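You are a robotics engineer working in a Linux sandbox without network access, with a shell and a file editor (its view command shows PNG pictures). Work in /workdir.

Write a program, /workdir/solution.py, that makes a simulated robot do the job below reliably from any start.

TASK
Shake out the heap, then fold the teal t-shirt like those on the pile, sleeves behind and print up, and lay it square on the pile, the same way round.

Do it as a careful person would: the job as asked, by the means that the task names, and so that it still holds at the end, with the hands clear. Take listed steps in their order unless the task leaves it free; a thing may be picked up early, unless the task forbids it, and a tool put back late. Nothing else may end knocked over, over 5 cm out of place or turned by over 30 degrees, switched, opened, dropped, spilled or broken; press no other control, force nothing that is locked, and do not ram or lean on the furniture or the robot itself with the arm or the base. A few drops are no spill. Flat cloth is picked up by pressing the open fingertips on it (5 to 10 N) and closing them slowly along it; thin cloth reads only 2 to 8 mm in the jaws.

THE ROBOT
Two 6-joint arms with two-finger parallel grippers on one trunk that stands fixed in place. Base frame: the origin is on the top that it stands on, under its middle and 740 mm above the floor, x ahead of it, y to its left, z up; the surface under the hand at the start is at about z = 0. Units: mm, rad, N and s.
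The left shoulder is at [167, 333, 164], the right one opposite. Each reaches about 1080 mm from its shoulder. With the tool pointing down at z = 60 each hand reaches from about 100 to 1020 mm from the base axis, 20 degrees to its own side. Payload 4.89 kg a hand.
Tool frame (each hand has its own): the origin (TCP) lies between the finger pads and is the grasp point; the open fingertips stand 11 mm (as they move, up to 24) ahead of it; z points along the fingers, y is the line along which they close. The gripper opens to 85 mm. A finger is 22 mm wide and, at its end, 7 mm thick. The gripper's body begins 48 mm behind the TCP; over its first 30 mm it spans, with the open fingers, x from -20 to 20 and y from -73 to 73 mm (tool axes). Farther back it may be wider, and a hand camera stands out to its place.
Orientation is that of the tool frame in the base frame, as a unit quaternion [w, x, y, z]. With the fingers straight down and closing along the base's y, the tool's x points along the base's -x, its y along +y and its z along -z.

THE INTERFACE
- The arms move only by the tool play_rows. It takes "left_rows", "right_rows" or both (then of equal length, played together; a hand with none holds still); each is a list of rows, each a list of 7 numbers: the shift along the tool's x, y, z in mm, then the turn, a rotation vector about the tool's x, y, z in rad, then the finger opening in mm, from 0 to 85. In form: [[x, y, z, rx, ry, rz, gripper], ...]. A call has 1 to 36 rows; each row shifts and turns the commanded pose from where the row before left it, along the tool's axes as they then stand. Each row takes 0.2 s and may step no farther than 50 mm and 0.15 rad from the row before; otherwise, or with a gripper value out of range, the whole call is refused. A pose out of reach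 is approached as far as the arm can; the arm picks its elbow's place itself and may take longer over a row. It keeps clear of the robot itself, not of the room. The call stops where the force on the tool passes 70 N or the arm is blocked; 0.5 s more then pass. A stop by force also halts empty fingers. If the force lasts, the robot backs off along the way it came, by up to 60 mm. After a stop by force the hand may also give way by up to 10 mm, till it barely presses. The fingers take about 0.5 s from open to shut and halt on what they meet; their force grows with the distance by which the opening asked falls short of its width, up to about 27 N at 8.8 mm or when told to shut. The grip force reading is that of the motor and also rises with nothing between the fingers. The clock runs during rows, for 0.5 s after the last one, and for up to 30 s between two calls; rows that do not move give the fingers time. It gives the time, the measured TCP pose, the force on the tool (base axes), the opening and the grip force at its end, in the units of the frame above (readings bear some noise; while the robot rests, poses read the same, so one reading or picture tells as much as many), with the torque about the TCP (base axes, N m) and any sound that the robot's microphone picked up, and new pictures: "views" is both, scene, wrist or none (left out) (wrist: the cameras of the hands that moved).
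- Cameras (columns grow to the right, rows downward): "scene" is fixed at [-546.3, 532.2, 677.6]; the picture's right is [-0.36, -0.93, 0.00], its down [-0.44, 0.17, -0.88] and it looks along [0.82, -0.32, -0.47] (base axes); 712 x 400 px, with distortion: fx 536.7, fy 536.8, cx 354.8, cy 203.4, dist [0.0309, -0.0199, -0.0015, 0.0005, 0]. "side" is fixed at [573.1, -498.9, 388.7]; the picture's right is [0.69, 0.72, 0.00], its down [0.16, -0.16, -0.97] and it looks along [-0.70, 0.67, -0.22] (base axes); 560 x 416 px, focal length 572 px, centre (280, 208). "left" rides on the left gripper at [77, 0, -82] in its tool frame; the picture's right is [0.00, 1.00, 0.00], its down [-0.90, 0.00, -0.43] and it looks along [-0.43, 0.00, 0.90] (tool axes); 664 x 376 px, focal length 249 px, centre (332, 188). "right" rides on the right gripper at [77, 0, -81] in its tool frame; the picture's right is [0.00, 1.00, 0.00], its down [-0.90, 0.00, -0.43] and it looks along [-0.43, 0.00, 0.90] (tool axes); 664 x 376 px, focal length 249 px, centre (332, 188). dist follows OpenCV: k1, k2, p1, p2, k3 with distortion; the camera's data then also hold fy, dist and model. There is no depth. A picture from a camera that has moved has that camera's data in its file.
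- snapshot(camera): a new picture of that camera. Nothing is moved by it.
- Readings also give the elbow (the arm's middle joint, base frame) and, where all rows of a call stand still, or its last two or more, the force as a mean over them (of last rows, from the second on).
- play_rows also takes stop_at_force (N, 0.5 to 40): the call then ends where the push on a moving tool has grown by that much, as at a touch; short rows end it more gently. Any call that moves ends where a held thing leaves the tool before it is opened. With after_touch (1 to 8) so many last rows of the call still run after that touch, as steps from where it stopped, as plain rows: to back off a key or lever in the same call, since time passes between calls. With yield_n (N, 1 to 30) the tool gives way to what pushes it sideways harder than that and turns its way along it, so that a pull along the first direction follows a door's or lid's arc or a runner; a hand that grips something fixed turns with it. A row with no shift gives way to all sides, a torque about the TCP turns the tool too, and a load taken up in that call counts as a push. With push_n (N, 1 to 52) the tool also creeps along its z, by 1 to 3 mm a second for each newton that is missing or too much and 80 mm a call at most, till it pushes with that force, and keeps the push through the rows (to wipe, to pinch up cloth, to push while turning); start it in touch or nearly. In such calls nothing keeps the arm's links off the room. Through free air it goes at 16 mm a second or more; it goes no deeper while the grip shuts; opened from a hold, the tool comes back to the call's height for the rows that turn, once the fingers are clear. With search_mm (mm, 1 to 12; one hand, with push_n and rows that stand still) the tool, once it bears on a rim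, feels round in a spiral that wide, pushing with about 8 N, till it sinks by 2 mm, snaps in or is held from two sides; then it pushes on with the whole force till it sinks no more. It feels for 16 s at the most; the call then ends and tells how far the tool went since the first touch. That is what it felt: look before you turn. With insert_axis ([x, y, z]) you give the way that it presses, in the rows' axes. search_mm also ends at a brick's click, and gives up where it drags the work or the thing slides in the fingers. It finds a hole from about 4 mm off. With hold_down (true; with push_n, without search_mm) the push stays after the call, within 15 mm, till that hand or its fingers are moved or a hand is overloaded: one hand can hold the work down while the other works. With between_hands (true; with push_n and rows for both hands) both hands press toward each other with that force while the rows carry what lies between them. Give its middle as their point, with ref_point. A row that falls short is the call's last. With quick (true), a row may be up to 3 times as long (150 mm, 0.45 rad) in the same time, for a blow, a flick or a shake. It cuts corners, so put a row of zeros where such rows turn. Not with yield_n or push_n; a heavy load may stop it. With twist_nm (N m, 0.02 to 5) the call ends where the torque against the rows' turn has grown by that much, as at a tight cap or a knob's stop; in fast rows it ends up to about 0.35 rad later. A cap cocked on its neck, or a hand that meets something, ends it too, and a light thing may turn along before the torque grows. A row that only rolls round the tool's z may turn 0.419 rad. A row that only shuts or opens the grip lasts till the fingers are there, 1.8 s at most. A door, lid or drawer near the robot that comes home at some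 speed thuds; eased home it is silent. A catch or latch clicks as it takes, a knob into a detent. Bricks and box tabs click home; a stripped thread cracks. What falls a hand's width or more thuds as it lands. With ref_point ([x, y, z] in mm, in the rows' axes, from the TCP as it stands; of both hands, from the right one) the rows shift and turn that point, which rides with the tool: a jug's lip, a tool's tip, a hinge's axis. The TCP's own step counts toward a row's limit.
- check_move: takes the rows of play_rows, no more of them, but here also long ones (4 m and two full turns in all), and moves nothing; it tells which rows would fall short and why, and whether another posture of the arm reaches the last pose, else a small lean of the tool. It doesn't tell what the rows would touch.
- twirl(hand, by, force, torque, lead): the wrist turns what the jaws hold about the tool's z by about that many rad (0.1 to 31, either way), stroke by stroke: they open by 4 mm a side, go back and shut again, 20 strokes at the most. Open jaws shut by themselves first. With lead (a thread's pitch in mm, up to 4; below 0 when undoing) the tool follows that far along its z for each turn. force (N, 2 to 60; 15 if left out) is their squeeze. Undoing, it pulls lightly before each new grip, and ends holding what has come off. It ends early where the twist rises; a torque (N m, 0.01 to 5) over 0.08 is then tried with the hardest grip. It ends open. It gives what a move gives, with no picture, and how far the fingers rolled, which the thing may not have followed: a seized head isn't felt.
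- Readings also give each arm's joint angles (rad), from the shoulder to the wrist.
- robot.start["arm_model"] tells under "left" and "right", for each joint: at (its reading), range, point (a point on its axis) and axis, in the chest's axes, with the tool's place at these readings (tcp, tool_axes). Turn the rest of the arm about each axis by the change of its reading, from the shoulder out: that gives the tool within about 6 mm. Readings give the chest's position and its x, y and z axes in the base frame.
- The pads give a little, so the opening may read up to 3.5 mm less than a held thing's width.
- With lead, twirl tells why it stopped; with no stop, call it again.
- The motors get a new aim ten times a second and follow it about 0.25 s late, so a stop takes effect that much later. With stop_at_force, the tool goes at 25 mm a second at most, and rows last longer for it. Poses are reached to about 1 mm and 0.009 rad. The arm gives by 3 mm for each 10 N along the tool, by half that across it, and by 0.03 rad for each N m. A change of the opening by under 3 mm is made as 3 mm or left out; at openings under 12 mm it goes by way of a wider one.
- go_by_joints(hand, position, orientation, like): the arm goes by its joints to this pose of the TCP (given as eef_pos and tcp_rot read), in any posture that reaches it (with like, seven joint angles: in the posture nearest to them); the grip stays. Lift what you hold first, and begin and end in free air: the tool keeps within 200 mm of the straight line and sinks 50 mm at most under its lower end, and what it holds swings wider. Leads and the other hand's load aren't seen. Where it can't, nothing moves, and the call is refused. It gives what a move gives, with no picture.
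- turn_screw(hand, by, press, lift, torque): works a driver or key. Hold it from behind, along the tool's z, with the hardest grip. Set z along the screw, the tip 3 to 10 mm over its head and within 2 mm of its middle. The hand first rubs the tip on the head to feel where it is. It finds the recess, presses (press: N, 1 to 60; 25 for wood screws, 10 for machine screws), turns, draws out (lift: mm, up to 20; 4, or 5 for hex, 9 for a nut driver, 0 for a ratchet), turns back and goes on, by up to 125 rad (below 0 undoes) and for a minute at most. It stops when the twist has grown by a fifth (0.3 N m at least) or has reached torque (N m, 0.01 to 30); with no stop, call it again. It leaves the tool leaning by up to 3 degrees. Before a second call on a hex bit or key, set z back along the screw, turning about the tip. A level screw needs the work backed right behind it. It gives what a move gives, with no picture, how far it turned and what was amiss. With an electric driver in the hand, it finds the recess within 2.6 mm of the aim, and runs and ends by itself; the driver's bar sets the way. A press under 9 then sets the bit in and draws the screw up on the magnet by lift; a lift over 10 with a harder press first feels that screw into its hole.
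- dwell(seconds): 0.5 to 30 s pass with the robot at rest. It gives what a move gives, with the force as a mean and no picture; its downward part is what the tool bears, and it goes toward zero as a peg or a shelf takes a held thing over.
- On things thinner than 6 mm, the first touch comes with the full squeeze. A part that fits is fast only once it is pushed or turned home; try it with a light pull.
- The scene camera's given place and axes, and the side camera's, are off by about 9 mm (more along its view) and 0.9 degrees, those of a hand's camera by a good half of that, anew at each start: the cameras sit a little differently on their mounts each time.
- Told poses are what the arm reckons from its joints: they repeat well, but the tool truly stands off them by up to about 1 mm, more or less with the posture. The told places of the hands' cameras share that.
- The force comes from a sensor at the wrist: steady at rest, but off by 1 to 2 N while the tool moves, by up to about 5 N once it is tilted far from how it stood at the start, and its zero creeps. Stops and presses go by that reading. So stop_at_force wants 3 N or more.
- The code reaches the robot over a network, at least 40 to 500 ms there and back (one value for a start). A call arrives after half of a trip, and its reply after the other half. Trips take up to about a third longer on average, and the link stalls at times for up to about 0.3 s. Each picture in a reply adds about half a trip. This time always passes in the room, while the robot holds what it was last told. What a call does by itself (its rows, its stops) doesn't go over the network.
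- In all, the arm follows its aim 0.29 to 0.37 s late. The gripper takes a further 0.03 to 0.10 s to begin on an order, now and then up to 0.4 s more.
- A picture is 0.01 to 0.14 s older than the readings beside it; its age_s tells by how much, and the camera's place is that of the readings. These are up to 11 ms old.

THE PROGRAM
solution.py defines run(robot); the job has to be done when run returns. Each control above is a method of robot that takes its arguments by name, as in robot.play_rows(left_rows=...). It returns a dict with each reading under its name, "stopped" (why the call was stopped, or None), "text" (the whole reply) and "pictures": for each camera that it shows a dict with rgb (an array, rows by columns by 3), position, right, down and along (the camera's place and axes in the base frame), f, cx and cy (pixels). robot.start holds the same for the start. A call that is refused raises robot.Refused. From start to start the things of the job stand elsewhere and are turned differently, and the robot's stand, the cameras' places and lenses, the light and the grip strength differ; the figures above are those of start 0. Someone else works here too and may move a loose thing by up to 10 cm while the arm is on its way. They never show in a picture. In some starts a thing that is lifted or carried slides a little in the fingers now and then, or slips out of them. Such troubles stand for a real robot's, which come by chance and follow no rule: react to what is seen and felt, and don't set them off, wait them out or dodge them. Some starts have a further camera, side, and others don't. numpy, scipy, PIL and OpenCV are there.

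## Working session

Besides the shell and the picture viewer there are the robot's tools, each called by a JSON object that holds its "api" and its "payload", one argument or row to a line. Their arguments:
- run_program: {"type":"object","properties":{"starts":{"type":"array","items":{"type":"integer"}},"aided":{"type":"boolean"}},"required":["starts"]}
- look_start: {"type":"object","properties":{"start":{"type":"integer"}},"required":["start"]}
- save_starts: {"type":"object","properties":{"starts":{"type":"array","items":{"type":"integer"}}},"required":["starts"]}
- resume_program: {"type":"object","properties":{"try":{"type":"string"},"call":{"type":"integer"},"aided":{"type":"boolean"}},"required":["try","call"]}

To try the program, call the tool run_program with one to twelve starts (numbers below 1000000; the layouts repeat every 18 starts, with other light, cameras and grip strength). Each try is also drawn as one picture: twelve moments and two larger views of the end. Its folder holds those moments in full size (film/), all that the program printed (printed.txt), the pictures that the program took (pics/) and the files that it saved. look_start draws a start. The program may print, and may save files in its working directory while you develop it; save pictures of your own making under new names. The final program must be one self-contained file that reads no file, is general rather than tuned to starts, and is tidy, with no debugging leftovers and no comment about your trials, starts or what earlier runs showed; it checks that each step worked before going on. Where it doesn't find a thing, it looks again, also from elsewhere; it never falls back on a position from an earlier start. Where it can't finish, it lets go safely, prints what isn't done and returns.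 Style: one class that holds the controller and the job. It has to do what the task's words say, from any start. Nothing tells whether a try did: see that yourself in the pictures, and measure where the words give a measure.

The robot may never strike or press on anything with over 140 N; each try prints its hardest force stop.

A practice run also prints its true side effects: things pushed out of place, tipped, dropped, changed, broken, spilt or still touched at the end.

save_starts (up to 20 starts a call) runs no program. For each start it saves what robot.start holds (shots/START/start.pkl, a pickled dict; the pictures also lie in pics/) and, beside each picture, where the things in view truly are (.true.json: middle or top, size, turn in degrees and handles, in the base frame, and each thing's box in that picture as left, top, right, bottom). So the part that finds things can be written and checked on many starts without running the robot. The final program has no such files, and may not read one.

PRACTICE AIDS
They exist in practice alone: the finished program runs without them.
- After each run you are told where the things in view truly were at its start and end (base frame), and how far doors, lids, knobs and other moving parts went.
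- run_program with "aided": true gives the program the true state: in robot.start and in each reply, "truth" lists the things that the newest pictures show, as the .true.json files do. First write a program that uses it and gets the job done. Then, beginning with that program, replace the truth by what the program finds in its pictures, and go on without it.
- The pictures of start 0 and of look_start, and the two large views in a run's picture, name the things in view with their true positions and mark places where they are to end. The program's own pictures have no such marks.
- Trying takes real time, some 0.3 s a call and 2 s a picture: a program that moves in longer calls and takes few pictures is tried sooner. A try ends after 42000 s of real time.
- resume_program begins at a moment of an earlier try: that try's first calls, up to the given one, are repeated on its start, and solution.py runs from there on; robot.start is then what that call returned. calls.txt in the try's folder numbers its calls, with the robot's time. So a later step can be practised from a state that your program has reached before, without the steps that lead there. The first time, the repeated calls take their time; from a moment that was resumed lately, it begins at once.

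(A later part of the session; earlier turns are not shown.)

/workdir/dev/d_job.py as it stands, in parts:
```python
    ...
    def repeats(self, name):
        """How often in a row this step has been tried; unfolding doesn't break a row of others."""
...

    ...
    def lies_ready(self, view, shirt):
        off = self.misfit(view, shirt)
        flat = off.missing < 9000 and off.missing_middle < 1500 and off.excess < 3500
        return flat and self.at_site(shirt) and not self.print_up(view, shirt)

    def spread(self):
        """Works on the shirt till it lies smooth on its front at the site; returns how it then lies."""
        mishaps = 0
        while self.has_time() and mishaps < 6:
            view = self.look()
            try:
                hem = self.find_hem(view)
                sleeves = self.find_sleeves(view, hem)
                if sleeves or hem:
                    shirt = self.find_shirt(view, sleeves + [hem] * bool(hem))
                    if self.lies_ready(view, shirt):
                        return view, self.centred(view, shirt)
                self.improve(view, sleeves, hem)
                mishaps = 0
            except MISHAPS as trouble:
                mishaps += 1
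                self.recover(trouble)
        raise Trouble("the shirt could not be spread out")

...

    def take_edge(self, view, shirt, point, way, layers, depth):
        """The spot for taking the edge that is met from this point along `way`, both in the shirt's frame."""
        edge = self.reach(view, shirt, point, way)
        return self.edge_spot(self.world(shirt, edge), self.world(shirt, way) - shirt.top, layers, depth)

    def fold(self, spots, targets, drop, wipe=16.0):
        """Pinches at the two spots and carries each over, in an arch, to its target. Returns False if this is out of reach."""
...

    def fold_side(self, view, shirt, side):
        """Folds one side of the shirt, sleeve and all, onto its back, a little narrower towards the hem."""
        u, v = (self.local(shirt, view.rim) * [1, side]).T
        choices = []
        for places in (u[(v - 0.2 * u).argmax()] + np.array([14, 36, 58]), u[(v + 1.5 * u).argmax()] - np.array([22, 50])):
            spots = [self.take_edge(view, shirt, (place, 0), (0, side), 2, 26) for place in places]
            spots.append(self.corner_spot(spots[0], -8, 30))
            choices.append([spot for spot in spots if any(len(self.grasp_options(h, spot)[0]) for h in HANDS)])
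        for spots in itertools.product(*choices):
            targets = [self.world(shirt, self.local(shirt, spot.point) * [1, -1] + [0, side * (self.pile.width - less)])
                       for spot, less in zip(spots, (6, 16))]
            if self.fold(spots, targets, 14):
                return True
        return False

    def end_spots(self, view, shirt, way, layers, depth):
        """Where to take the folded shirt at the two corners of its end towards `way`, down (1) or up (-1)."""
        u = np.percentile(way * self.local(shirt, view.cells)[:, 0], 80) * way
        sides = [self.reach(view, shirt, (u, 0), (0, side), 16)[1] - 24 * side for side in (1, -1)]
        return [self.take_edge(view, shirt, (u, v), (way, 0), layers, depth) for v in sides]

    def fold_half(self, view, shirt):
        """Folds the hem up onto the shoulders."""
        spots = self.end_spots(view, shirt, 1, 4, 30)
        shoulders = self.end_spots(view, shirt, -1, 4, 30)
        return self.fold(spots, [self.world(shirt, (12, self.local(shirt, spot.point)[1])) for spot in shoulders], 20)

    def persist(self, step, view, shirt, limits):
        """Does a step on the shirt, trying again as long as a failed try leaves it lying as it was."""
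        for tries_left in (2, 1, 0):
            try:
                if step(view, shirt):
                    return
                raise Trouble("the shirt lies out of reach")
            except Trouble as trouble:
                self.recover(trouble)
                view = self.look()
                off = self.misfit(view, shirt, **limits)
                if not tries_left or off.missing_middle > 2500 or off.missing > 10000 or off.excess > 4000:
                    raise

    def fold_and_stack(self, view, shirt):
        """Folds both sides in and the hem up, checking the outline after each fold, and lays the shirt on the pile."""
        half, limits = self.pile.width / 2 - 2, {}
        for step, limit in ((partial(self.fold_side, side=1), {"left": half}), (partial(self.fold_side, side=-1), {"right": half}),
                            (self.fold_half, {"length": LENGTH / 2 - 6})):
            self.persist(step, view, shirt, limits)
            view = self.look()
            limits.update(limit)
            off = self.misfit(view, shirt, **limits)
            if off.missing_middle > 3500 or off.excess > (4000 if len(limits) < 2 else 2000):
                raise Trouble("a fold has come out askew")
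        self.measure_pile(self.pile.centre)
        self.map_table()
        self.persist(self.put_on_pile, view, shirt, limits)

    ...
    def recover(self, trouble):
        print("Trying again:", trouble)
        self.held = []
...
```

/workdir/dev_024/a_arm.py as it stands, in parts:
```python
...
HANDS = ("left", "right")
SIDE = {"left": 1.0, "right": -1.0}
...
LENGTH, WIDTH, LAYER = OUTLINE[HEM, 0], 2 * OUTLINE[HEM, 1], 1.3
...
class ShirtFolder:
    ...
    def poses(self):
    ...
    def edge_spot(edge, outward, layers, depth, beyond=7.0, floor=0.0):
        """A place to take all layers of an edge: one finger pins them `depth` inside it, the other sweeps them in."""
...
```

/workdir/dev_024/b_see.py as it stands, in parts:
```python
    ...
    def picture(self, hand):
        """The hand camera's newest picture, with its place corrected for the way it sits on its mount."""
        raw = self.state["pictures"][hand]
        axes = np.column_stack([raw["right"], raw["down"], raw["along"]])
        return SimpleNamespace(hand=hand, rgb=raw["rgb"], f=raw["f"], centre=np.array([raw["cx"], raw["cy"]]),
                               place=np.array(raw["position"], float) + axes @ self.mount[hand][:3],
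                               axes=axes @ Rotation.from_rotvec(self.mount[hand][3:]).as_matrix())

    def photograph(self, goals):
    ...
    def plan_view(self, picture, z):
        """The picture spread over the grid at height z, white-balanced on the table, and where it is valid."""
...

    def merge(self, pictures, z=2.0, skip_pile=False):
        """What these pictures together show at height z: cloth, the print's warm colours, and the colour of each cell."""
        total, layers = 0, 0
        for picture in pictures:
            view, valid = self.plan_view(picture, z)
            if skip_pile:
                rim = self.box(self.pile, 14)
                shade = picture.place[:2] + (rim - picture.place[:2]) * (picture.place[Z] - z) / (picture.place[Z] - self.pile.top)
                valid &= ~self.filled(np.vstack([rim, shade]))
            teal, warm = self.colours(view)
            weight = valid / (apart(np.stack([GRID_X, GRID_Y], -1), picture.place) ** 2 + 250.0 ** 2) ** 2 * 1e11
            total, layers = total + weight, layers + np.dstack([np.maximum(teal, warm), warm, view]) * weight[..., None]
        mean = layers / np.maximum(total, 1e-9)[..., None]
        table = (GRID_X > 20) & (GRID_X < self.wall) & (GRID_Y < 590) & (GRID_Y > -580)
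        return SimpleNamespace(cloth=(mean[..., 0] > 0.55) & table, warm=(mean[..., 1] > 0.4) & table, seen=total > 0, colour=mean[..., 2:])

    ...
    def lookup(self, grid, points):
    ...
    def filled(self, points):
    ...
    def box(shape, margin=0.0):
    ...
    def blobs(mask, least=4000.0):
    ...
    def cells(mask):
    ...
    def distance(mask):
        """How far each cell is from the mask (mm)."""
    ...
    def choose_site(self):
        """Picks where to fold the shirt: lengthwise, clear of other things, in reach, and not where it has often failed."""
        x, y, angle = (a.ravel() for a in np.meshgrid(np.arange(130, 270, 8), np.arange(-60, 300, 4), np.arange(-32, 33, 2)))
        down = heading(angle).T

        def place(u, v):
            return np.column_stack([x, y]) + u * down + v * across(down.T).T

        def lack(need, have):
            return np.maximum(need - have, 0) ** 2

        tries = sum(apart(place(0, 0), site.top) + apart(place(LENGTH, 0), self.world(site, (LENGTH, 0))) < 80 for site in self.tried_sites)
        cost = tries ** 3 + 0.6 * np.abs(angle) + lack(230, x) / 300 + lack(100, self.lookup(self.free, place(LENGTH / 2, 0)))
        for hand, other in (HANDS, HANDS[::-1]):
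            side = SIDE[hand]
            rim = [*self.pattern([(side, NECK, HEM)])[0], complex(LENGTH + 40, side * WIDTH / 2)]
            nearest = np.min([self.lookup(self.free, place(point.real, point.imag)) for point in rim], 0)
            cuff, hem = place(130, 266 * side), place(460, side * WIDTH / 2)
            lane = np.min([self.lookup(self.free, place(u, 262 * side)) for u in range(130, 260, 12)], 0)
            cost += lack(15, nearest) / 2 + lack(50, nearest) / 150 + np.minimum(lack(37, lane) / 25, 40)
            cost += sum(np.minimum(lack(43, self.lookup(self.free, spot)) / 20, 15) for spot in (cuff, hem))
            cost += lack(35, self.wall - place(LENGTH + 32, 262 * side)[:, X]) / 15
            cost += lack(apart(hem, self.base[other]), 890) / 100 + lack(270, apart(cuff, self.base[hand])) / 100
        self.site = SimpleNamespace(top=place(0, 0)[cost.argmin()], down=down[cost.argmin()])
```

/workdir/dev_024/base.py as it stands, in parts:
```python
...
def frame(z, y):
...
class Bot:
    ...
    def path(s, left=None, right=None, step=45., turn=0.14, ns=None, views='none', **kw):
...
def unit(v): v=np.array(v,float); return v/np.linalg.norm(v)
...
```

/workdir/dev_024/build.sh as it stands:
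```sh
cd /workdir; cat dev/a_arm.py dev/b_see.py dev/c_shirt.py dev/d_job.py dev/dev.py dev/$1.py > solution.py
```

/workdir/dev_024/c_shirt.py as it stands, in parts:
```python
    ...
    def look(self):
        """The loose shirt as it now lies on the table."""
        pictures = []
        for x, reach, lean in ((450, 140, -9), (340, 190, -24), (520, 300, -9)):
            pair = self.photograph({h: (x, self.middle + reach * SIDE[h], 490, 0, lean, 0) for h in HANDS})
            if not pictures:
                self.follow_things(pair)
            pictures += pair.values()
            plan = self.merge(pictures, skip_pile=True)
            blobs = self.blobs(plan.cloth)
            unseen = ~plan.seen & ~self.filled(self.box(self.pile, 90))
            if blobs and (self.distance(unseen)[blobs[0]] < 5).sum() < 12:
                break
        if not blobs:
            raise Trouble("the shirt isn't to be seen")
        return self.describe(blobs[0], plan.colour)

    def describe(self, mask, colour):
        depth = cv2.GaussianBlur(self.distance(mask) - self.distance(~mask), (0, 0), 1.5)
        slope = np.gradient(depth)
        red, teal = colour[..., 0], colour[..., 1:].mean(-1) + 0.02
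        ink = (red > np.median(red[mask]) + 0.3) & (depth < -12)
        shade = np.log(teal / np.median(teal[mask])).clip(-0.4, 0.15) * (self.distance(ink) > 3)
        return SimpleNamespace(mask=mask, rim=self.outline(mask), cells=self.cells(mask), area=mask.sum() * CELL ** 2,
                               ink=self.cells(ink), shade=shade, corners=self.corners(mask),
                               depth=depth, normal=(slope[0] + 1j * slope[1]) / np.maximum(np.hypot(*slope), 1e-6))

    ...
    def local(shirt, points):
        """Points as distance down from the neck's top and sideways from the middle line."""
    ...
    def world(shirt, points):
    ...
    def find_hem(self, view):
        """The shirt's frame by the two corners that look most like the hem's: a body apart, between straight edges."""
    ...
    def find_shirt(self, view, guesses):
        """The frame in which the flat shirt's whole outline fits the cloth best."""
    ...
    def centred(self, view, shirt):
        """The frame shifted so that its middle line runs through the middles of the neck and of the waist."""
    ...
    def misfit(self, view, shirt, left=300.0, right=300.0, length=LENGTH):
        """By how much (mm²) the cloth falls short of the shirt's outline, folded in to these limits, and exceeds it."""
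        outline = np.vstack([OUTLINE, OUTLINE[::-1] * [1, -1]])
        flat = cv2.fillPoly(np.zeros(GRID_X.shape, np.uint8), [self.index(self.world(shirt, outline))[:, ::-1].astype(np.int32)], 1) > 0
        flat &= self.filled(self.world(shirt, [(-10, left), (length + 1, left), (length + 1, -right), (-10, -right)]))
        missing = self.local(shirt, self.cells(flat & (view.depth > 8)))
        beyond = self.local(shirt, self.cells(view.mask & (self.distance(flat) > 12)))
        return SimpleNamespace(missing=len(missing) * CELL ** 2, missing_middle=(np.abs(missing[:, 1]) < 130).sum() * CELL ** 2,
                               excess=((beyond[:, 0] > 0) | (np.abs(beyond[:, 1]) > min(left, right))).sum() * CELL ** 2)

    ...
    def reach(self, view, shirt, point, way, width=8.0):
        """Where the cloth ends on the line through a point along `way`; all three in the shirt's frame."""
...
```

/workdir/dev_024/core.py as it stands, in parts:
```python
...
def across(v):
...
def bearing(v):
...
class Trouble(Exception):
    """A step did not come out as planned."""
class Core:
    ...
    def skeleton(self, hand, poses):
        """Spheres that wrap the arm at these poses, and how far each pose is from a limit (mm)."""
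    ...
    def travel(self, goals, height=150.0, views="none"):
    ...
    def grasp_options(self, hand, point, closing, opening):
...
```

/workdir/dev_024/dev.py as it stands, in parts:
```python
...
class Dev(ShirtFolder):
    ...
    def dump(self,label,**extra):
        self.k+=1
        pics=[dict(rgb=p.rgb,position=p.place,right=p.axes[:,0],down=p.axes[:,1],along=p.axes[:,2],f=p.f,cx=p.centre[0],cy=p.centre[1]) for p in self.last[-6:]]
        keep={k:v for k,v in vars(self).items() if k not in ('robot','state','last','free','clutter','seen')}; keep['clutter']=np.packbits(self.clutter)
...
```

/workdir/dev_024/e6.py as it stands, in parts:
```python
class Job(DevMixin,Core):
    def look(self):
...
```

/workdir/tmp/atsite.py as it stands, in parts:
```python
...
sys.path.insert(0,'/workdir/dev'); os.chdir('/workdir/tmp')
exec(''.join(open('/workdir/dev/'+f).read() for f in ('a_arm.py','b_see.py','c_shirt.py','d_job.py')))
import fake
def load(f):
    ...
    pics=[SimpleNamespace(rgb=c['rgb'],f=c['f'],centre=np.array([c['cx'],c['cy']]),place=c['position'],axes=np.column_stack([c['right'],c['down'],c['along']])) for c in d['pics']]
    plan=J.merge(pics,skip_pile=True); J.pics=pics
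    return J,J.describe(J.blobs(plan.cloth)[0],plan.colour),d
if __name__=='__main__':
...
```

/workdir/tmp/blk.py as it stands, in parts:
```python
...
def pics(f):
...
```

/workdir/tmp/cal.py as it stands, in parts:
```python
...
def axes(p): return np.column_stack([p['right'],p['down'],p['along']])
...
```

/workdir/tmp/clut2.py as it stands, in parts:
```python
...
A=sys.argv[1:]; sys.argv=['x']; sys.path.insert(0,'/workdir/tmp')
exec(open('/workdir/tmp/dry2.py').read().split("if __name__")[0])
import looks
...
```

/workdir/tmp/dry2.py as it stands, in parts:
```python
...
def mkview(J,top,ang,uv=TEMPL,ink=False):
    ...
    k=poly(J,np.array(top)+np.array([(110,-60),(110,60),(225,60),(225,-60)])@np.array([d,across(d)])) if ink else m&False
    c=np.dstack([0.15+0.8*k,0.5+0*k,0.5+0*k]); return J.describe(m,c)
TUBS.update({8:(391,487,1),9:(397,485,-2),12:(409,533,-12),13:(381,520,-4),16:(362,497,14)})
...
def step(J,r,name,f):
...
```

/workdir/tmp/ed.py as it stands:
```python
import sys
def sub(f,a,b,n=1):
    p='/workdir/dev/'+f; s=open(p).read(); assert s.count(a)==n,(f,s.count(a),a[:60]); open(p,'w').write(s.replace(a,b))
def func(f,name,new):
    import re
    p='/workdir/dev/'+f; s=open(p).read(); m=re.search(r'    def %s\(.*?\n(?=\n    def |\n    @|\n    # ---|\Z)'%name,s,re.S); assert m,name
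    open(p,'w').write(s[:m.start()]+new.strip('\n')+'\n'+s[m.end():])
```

View /workdir/tmp/m.png

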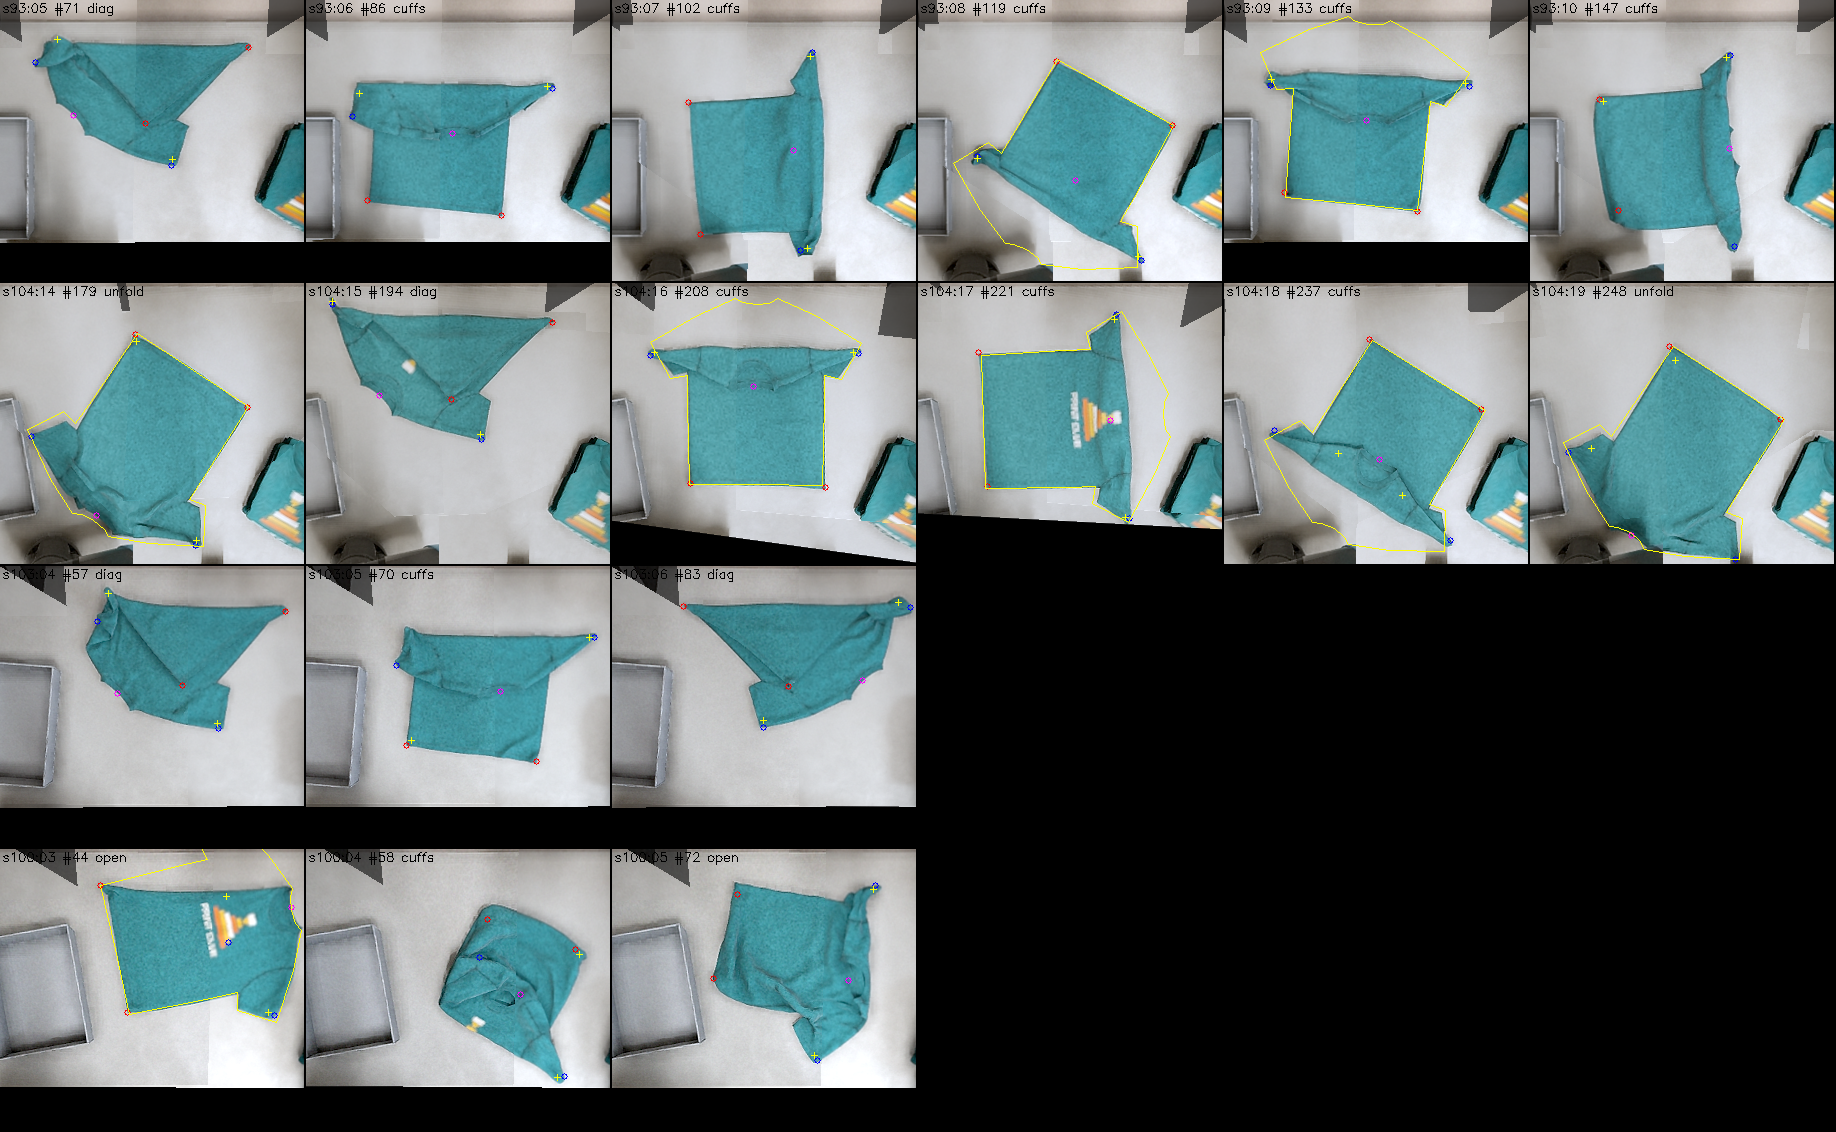

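```bash
cd /workdir && D=1 python3 dev/mont.py tmp/m.png 3 0.9 runs/024_start{107,101,99,97,98,91}/a_left.png runs/024_start{107,101,99}/a_right.png
```

```text
(no output)
```

View /workdir/tmp/m.png

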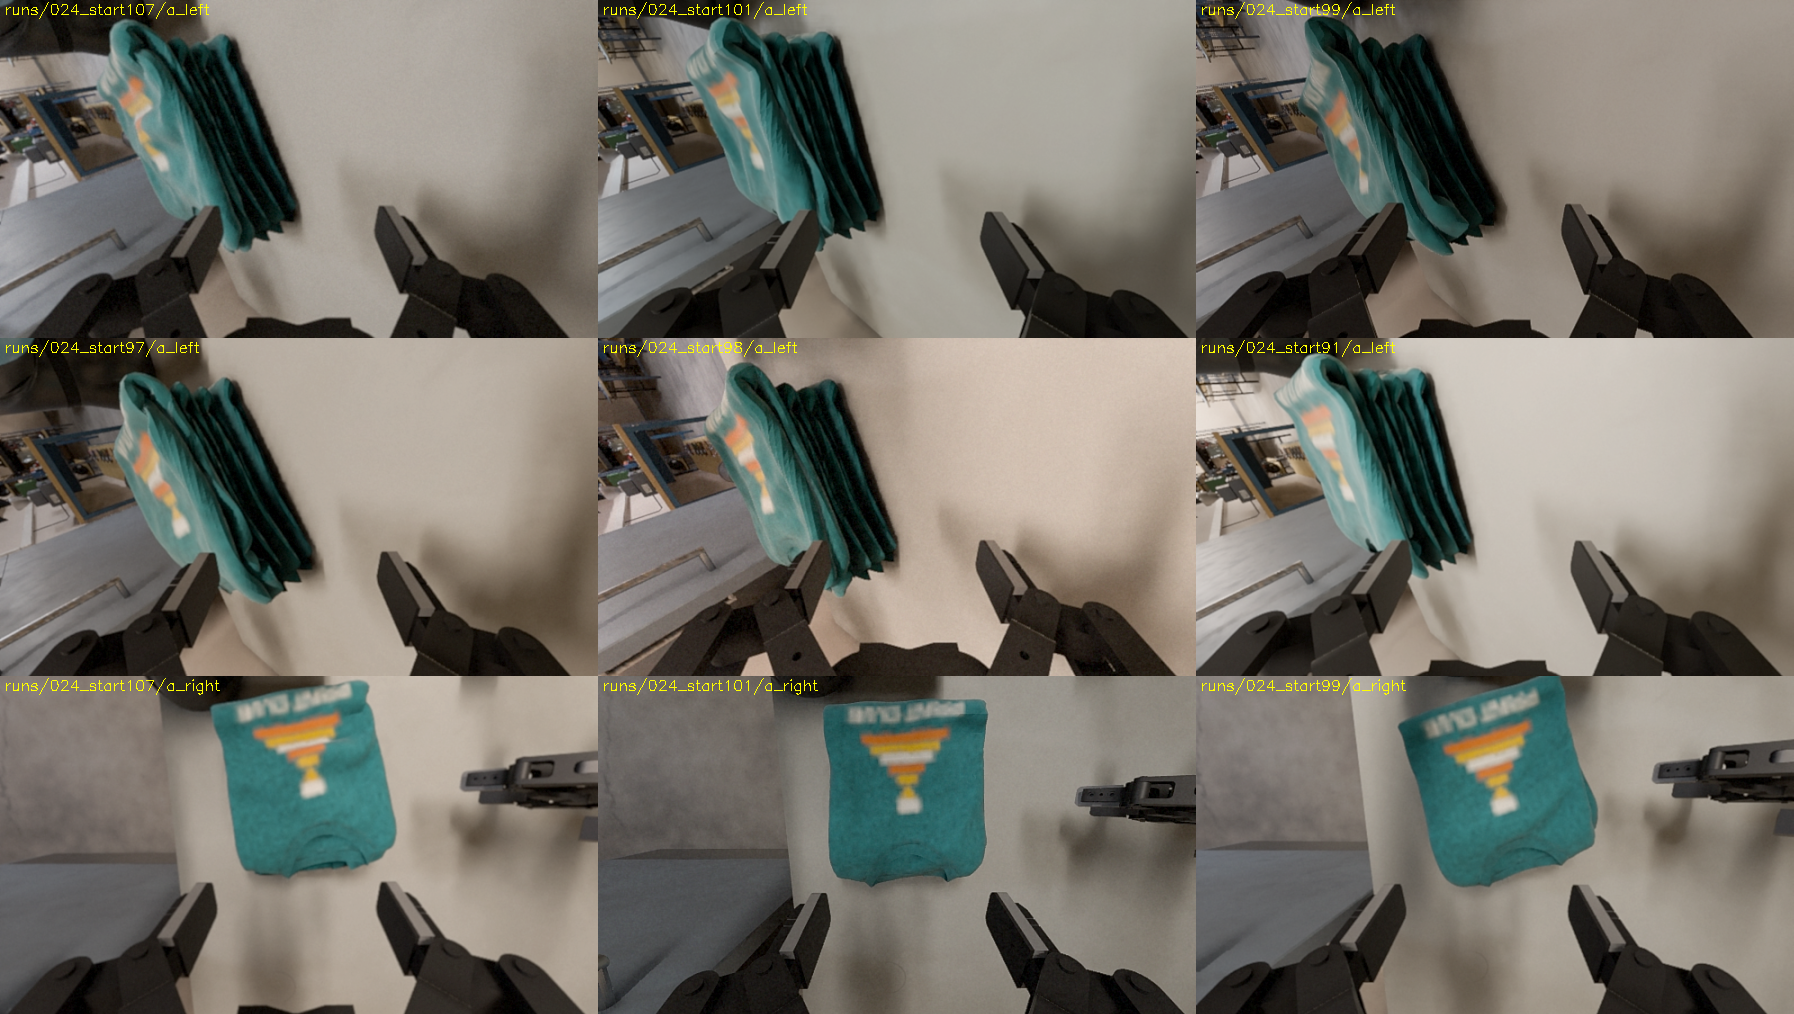

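```bash
cd /workdir && cat > tmp/e25.py <<'E'
import sys; sys.path.insert(0,'/workdir/tmp')
from ed import *
sub('b_see.py','''                               axes=axes @ Rotation.from_rotvec(self.mount[hand][3:]).as_matrix())
''','''                               axes=axes @ Rotation.from_rotvec(self.mount[hand][3:]).as_matrix(),
                               shoulders=[self.skeleton(h, pose)[0][0, [-4, -2]] for h, pose in self.poses().items()])
''')
sub('b_see.py','''    def merge(self, pictures, z=2.0, skip_pile=False):''','''    def hidden(self, picture, z):
        """The cells at height z that the pile and the arms' shoulders hide in this picture."""
        ball = 76 * np.array([unit(way) for way in itertools.product((-1, 0, 1), repeat=3)])
        solids = [np.vstack([end + ball for end in shoulder]) for shoulder in picture.shoulders]
        solids.append(np.array([(*corner, top) for corner in self.box(self.pile, 14) for top in (z, self.pile.top)]))
        eye = picture.place
        return np.any([self.filled(eye + (solid - eye) * (eye[Z] - z) / (eye[Z] - solid[:, Z:])) for solid in solids], 0)

    def merge(self, pictures, z=2.0, skip_hidden=False):''')
sub('b_see.py','''            if skip_pile:
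                rim = self.box(self.pile, 14)
                shade = picture.place[:2] + (rim - picture.place[:2]) * (picture.place[Z] - z) / (picture.place[Z] - self.pile.top)
                valid &= ~self.filled(np.vstack([rim, shade]))
''','''            if skip_hidden:
                valid &= ~self.hidden(picture, z)
''')
sub('c_shirt.py','skip_pile=True','skip_hidden=True')
sub('c_shirt.py','''        return self.describe(blobs[0], plan.colour)

    def describe(self, mask, colour):''','''        return self.describe(blobs[0], plan)

    def describe(self, mask, plan):''')
sub('c_shirt.py','red, teal = colour[..., 0], colour[..., 1:].mean(-1) + 0.02','red, teal = plan.colour[..., 0], plan.colour[..., 1:].mean(-1) + 0.02')
sub('c_shirt.py','ink=self.cells(ink), shade=shade,','seen=plan.seen, ink=self.cells(ink), shade=shade,')
sub('c_shirt.py','self.cells(flat & (view.depth > 8))','self.cells(flat & view.seen & (view.depth > 8))')
sub('dev.py',"cx=p.centre[0],cy=p.centre[1])","cx=p.centre[0],cy=p.centre[1],shoulders=p.shoulders)")
E
python3 tmp/e25.py && python3 - <<'E'
s=open('/workdir/tmp/atsite.py').read()
s=s.replace("    plan=J.merge(pics,skip_pile=True)","""    for i,p in enumerate(pics):
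        pair=pics[i//2*2:i//2*2+2]; tz=[(-0.43*q.axes[:,1]+0.9*q.axes[:,2]) for q in pair]; tx=[(-0.9*q.axes[:,1]-0.43*q.axes[:,2]) for q in pair]
        p.shoulders=d['pics'][i].get('shoulders') or [J.skeleton(h,np.array([*(q.place-77*x+106*z),0,*np.degrees(z[:2]),85]))[0][0,[-4,-2]] for h,q,z,x in zip(HANDS,pair,tz,tx)]
    plan=J.merge(pics,skip_hidden=True)""").replace("plan.colour),d","plan),d")
open('/workdir/tmp/atsite.py','w').write(s)
s=open('/workdir/tmp/dry2.py').read().replace("return J.describe(m,c)","return J.describe(m,NS(colour=c,seen=m|True))"); open('/workdir/tmp/dry2.py','w').write(s)
E
cat > tmp/t104.py <<'E'
import sys; sys.path.insert(0,'/workdir/tmp')
from atsite import *
R=[]
for f in ('024_start104/look22','024_start104/look19','024_start93/look15','024_start98/look01'):
  J,v,d=load('/workdir/runs/%s.pkl'%f)
  ims=[]
  for p in J.pics[2:4]:
    view,valid=J.plan_view(p,2.); sl=np.s_[:220,70:580]; im=(view.clip(0,1)**.7*255*valid[...,None]).astype(np.uint8); H=J.hidden(p,2.); im[H&(J.distance(~H)<3)]=(255,0,0)
    ims.append(im[sl])
  ims.append(np.dstack([v.mask[sl]*255,v.mask[sl]*255,~v.seen[sl]*255]).astype(np.uint8)); R.append(np.hstack(ims))
cv2.imwrite('/workdir/tmp/m.png',np.vstack(R)[...,::-1])
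E
python3 tmp/t104.py
```

```text
(no output)
```

View /workdir/tmp/m.png

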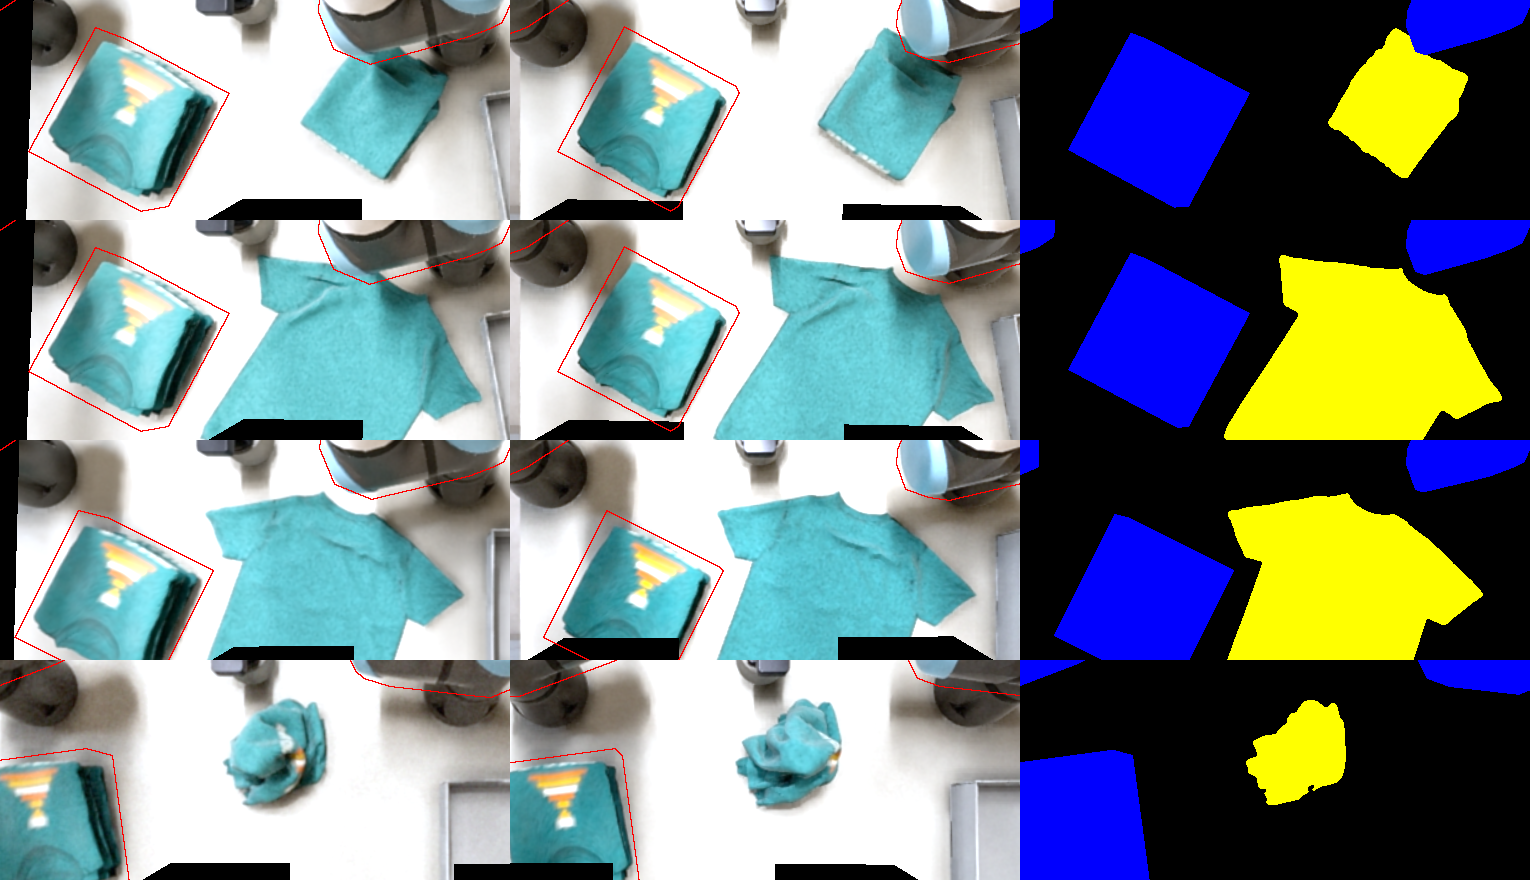

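```bash
cd /workdir && cat > tmp/e26.py <<'E'
import sys; sys.path.insert(0,'/workdir/tmp')
from ed import *
sub('b_see.py','''            cost += sum(np.minimum(lack(43, self.lookup(self.free, spot)) / 20, 15) for spot in (cuff, hem))
            cost += lack(35, self.wall - place(LENGTH + 32, 262 * side)[:, X]) / 15
''','''            cost += np.minimum(lack(43, self.lookup(self.free, cuff)) / 20, 15) + np.minimum(lack(62, self.lookup(self.free, hem)) / 50, 25)
            cost += (lack(35, self.wall - place(LENGTH + 32, 262 * side)[:, X]) + lack(82, self.wall - place(LENGTH, 75 * side)[:, X])) / 15
''')
func('d_job.py','fold_side','''
    def fold_side(self, view, shirt, side):
        """Folds one side of the shirt, sleeve and all, onto its back, a little narrower towards the hem."""
        u, v = (self.local(shirt, view.rim) * [1, side]).T
        outward, choices = side * across(shirt.down), []
        for places in (u[(v - 0.2 * u).argmax()] + np.array([14, 36, 58]), u[(v + 1.5 * u).argmax()] - np.array([22, 50])):
            edges = [self.world(shirt, self.reach(view, shirt, (place, 0), (0, side))) for place in places]
            spots = [self.edge_spot(edge - inset * outward, outward, 2, 26 - inset / 2) for inset in (0, 10, 20) for edge in edges]
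            choices.append([spot for spot in spots if any(len(self.grasp_options(h, spot)[0]) for h in HANDS)][:4])
        for spots in itertools.product(*choices):
            targets = [self.world(shirt, self.local(shirt, spot.point) * [1, -1] + [0, side * (self.pile.width - less)])
                       for spot, less in zip(spots, (6, 16))]
            if self.fold(spots, targets, 14):
                return True
        return False
''')
func('d_job.py','end_spots','''
    def end_spots(self, view, shirt, way, layers, depth):
        """Where to take the folded shirt at the two corners of its end towards `way`, down (1) or up (-1)."""
        u = np.percentile(way * self.local(shirt, view.cells)[:, 0], 80) * way
        sides = [self.reach(view, shirt, (u, 0), (0, side), 16)[1] - 24 * side for side in (1, -1)]
        return [self.edge_spot(self.world(shirt, self.reach(view, shirt, (u, v), (way, 0))), way * shirt.down, layers, depth) for v in sides]
''')
sub('d_job.py','''    def take_edge(self, view, shirt, point, way, layers, depth):
        """The spot for taking the edge that is met from this point along `way`, both in the shirt's frame."""
        edge = self.reach(view, shirt, point, way)
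        return self.edge_spot(self.world(shirt, edge), self.world(shirt, way) - shirt.top, layers, depth)

''','')
func('d_job.py','fold_half','''
    def fold_half(self, view, shirt):
        """Folds the hem up onto the shoulders; near the wall the hands stand more upright, as for fewer layers."""
        targets = [self.world(shirt, (12, self.local(shirt, spot.point)[1])) for spot in self.end_spots(view, shirt, -1, 4, 30)]
        return any(self.fold(self.end_spots(view, shirt, 1, layers, 30), targets, 20) for layers in (4, 3, 2))
''')
sub('d_job.py','off.missing_middle < 1500','off.missing_middle < 2200')
sub('d_job.py','''                    if self.lies_ready(view, shirt):
                        return view''','''                    if self.lies_ready(view, shirt) and not self.repeats("fold"):
                        self.history.append("fold")
                        return view''')
func('d_job.py','persist','''
    def persist(self, step, view, shirt, limits):
        """Does a step on the shirt, trying again as long as a failed try leaves it lying as it was."""
        before = self.misfit(view, shirt, **limits)
        for tries_left in (2, 1, 0):
            try:
                if step(view, shirt):
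                    return
                raise Trouble("the shirt lies out of reach")
            except Trouble as trouble:
                self.recover(trouble)
                view = self.look()
                off = self.misfit(view, shirt, **limits)
                if not tries_left or off.missing_middle > before.missing_middle + 1500 or off.missing > 10000 or off.excess > 4000:
                    raise
''')
sub('d_job.py','''        half, limits = self.pile.width / 2 - 2, {}
''','''        half, limits, flat = self.pile.width / 2 - 2, {}, self.misfit(view, shirt)
''')
sub('d_job.py','if off.missing_middle > 3500 or','if off.missing_middle > 3000 + flat.missing_middle / 2 or')
E
python3 tmp/e26.py && sh dev/build.sh x1 && python3 tmp/sites.py; grep -h "^misfit \['" runs/02[234]_start*/log.txt | awk '{print $(NF-1)}' | sort -n | tr '\n' ' '
```

```text
0.22058432299999975
0.0 0.0 12.0 16.0 20.0 24.0 28.0 40.0 40.0 80.0 88.0 100.0 100.0 132.0 160.0 168.0 172.0 196.0 200.0 228.0 280.0 284.0 300.0 316.0 360.0 380.0 392.0 412.0 416.0 428.0 432.0 488.0 508.0 528.0 528.0 540.0 584.0 608.0 612.0 632.0 636.0 644.0 692.0 788.0 788.0 788.0 808.0 816.0 824.0 840.0 844.0 856.0 864.0 864.0 876.0 920.0 952.0 976.0 992.0 1036.0 1100.0 1148.0 1148.0 1160.0 1188.0 1228.0 1256.0 1256.0 1284.0 1292.0 1504.0 1540.0 1660.0 1796.0 1896.0 1920.0 1928.0 1992.0 2016.0 2812.0 2856.0 3668.0 4196.0 5128.0 5588.0 
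```

View /workdir/tmp/a.png

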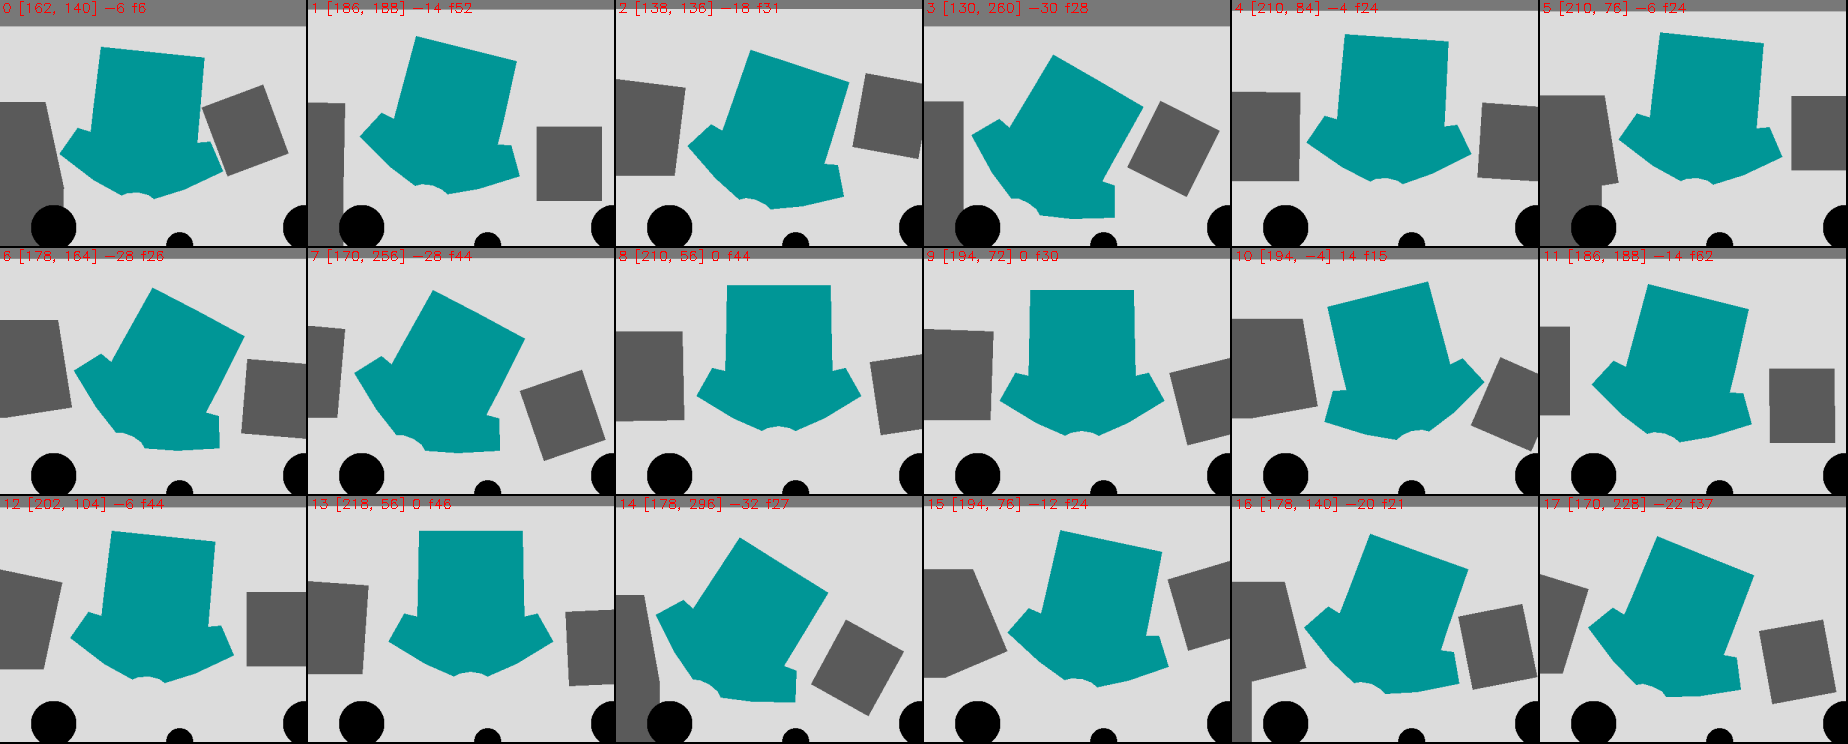

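```bash
cd /workdir && python3 - <<'E'
import sys; sys.path.insert(0,'/workdir/tmp')
from ed import *
sub('b_see.py','np.minimum(lack(62, self.lookup(self.free, hem)) / 50, 25)','np.minimum(lack(58, self.lookup(self.free, hem)) / 70, 20)')
E
cat > tmp/resite.py <<'E'
import sys; sys.path.insert(0,'/workdir/tmp')
from atsite import *
for dd in sorted(glob.glob('/workdir/runs/024_start*')+glob.glob('/workdir/runs/023_start*'),key=lambda d:int(d.split('start')[1])%18):
    J,v,d=load(dd+'/look01.pkl'); o=J.site; out=[]
    for k in range(7):
        J.choose_site(); J.tried_sites.append(J.site); s='%d,%d,%d'%(*J.site.top,round(bearing(J.site.down)))
        out.append(s if not k or s!=last else '='); last=s
        if not k: f=[int(J.lookup(J.free,J.world(J.site,p))) for p in ((130,266),(130,-266),(460,-173))]
    print(dd[-6:].split('t')[-1].ljust(3),'L%-2d'%(int(dd.split('start')[1])%18),o.top,round(bearing(o.down)),f,*out)
E
python3 tmp/resite.py
cat > tmp/t96.py <<'E'
import sys; sys.path.insert(0,'/workdir/tmp')
from atsite import *
_p=ShirtFolder.pinch
def pinch(J,plan): print({h:(g.round().tolist(),plan.spot_of[h].opening,plan.spot_of[h].layers) for h,g in plan.grasps.items()}); _p(J,plan)
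ShirtFolder.pinch=pinch
for s,a,b,f in ((96,21,23,lambda J,v,sh:J.fold_half(v,sh)),(100,9,10,lambda J,v,sh:J.fold_side(v,sh,-1)),(100,19,20,lambda J,v,sh:J.fold_side(v,sh,-1))):
    J,v,d=load(f'/workdir/runs/024_start{s}/look{a:02d}.pkl'); sh=J.centred(v,J.find_shirt(v,[J.find_hem(v)]))
    J,v,d=load(f'/workdir/runs/024_start{s}/look{b:02d}.pkl')
    J.travel({h:np.array([450,J.middle+140*SIDE[h],490,0,-9,0,85]) for h in HANDS})
    print(s,f(J,v,sh))
E
python3 tmp/t96.py
```

```text
90  L0  [162. 136.] -6 [18, 0, 124] 162,136,-6 = = = = = =
72  L0  [186. 156.] -8 [16, 3, 141] 178,144,-6 = = = = = =
91  L1  [178. 188.] -14 [53, 59, 197] 178,188,-14 = 170,220,-24 178,188,-14 178,156,-4 170,220,-24 178,156,-4
74  L2  [162. 148.] -22 [31, 40, 114] 194,108,-8 = 162,148,-22 = 194,108,-8 162,148,-22 178,100,-14
93  L3  [130. 256.] -30 [35, 146, 36] 130,256,-30 = = 130,208,-20 = 130,256,-30 130,208,-20
75  L3  [130. -56.] -32 [43, 82, 43] 130,192,-22 = = = 146,240,-32 = 130,192,-22
76  L4  [210.  76.] 0 [31, 31, 234] 210,76,0 = = 178,92,-6 = 178,120,-16 =
77  L5  [210.  80.] -6 [29, 35, 175] 210,80,-6 = 186,100,-14 = 210,80,-6 170,132,-22 218,44,4
96  L6  [178. 168.] -30 [33, 85, 43] 178,168,-30 = = 210,84,-6 = 178,132,-20 =
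97  L7  [170. 256.] -28 [47, 115, 134] 170,256,-28 = = 154,232,-18 = 146,248,-32 =
79  L7  [178. 192.] -22 [97, 43, 169] 178,192,-22 = = 194,176,-12 = = 186,224,-32
98  L8  [218.  52.] 0 [43, 42, 257] 210,52,0 = = 170,52,0 = 194,84,-10 =
99  L9  [170. 136.] -26 [41, 108, 96] 170,136,-26 = 186,68,0 = 170,136,-26 178,108,-16 186,68,0
100 L10 [170. 120.] -30 [36, 73, 38] 170,120,-30 = 186,8,14 = 170,120,-30 186,8,14 186,-60,26
82  L10 [170. 136.] -32 [40, 91, 38] 170,136,-32 = 194,0,14 = 178,-60,28 = 170,136,-32
101 L11 [186. 184.] -14 [77, 57, 185] 186,184,-14 = 170,232,-20 178,152,-4 170,232,-20 186,184,-14 178,152,-4
84  L12 [202. 108.] -6 [68, 47, 176] 202,108,-6 = = 210,80,4 186,140,-14 210,80,4 186,140,-14
103 L13 [218.  56.] 0 [73, 53, 273] 210,60,0 = 186,92,0 210,60,0 186,92,0 194,84,-10 =
104 L14 [178. 296.] -32 [33, 60, 95] 178,296,-32 = = 146,272,-32 = 178,296,-32 146,272,-32
86  L14 [226. 168.] 0 [39, 24, 287] 218,184,-4 = = = 226,136,6 = =
87  L15 [186.  84.] -14 [37, 91, 52] 186,84,-14 = = 210,64,-6 = = 186,84,-14
88  L16 [178. 144.] -20 [35, 36, 126] 178,144,-20 = 178,200,-30 = 178,144,-20 178,200,-30 178,144,-20
107 L17 [170. 236.] -28 [42, 101, 118] 170,236,-28 170,216,-18 170,236,-28 170,216,-18 162,188,-8 = 170,236,-28
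89  L17 [178. 180.] -22 [84, 38, 160] 178,180,-22 = 210,180,-8 = 178,180,-22 194,160,-12 =
{'left': ([697.0, 121.0, 0.0, -105.0, 6.0, 21.0, 0.0], 37.0, 3), 'right': ([695.0, -15.0, 0.0, 75.0, 3.0, 13.0, 0.0], 37.0, 3)}
96 True
{'right': ([154.0, -149.0, 0.0, -31.0, 5.0, -3.0, 0.0], 33.0, 2), 'left': ([443.0, -209.0, 0.0, -31.0, -5.0, 3.0, 0.0], 28.0, 2)}
100 True
{'right': ([176.0, -146.0, 0.0, -30.0, 0.0, -0.0, 0.0], 33.0, 2), 'left': ([475.0, -221.0, 0.0, -42.0, -4.0, 4.0, 0.0], 28.0, 2)}
100 True
```

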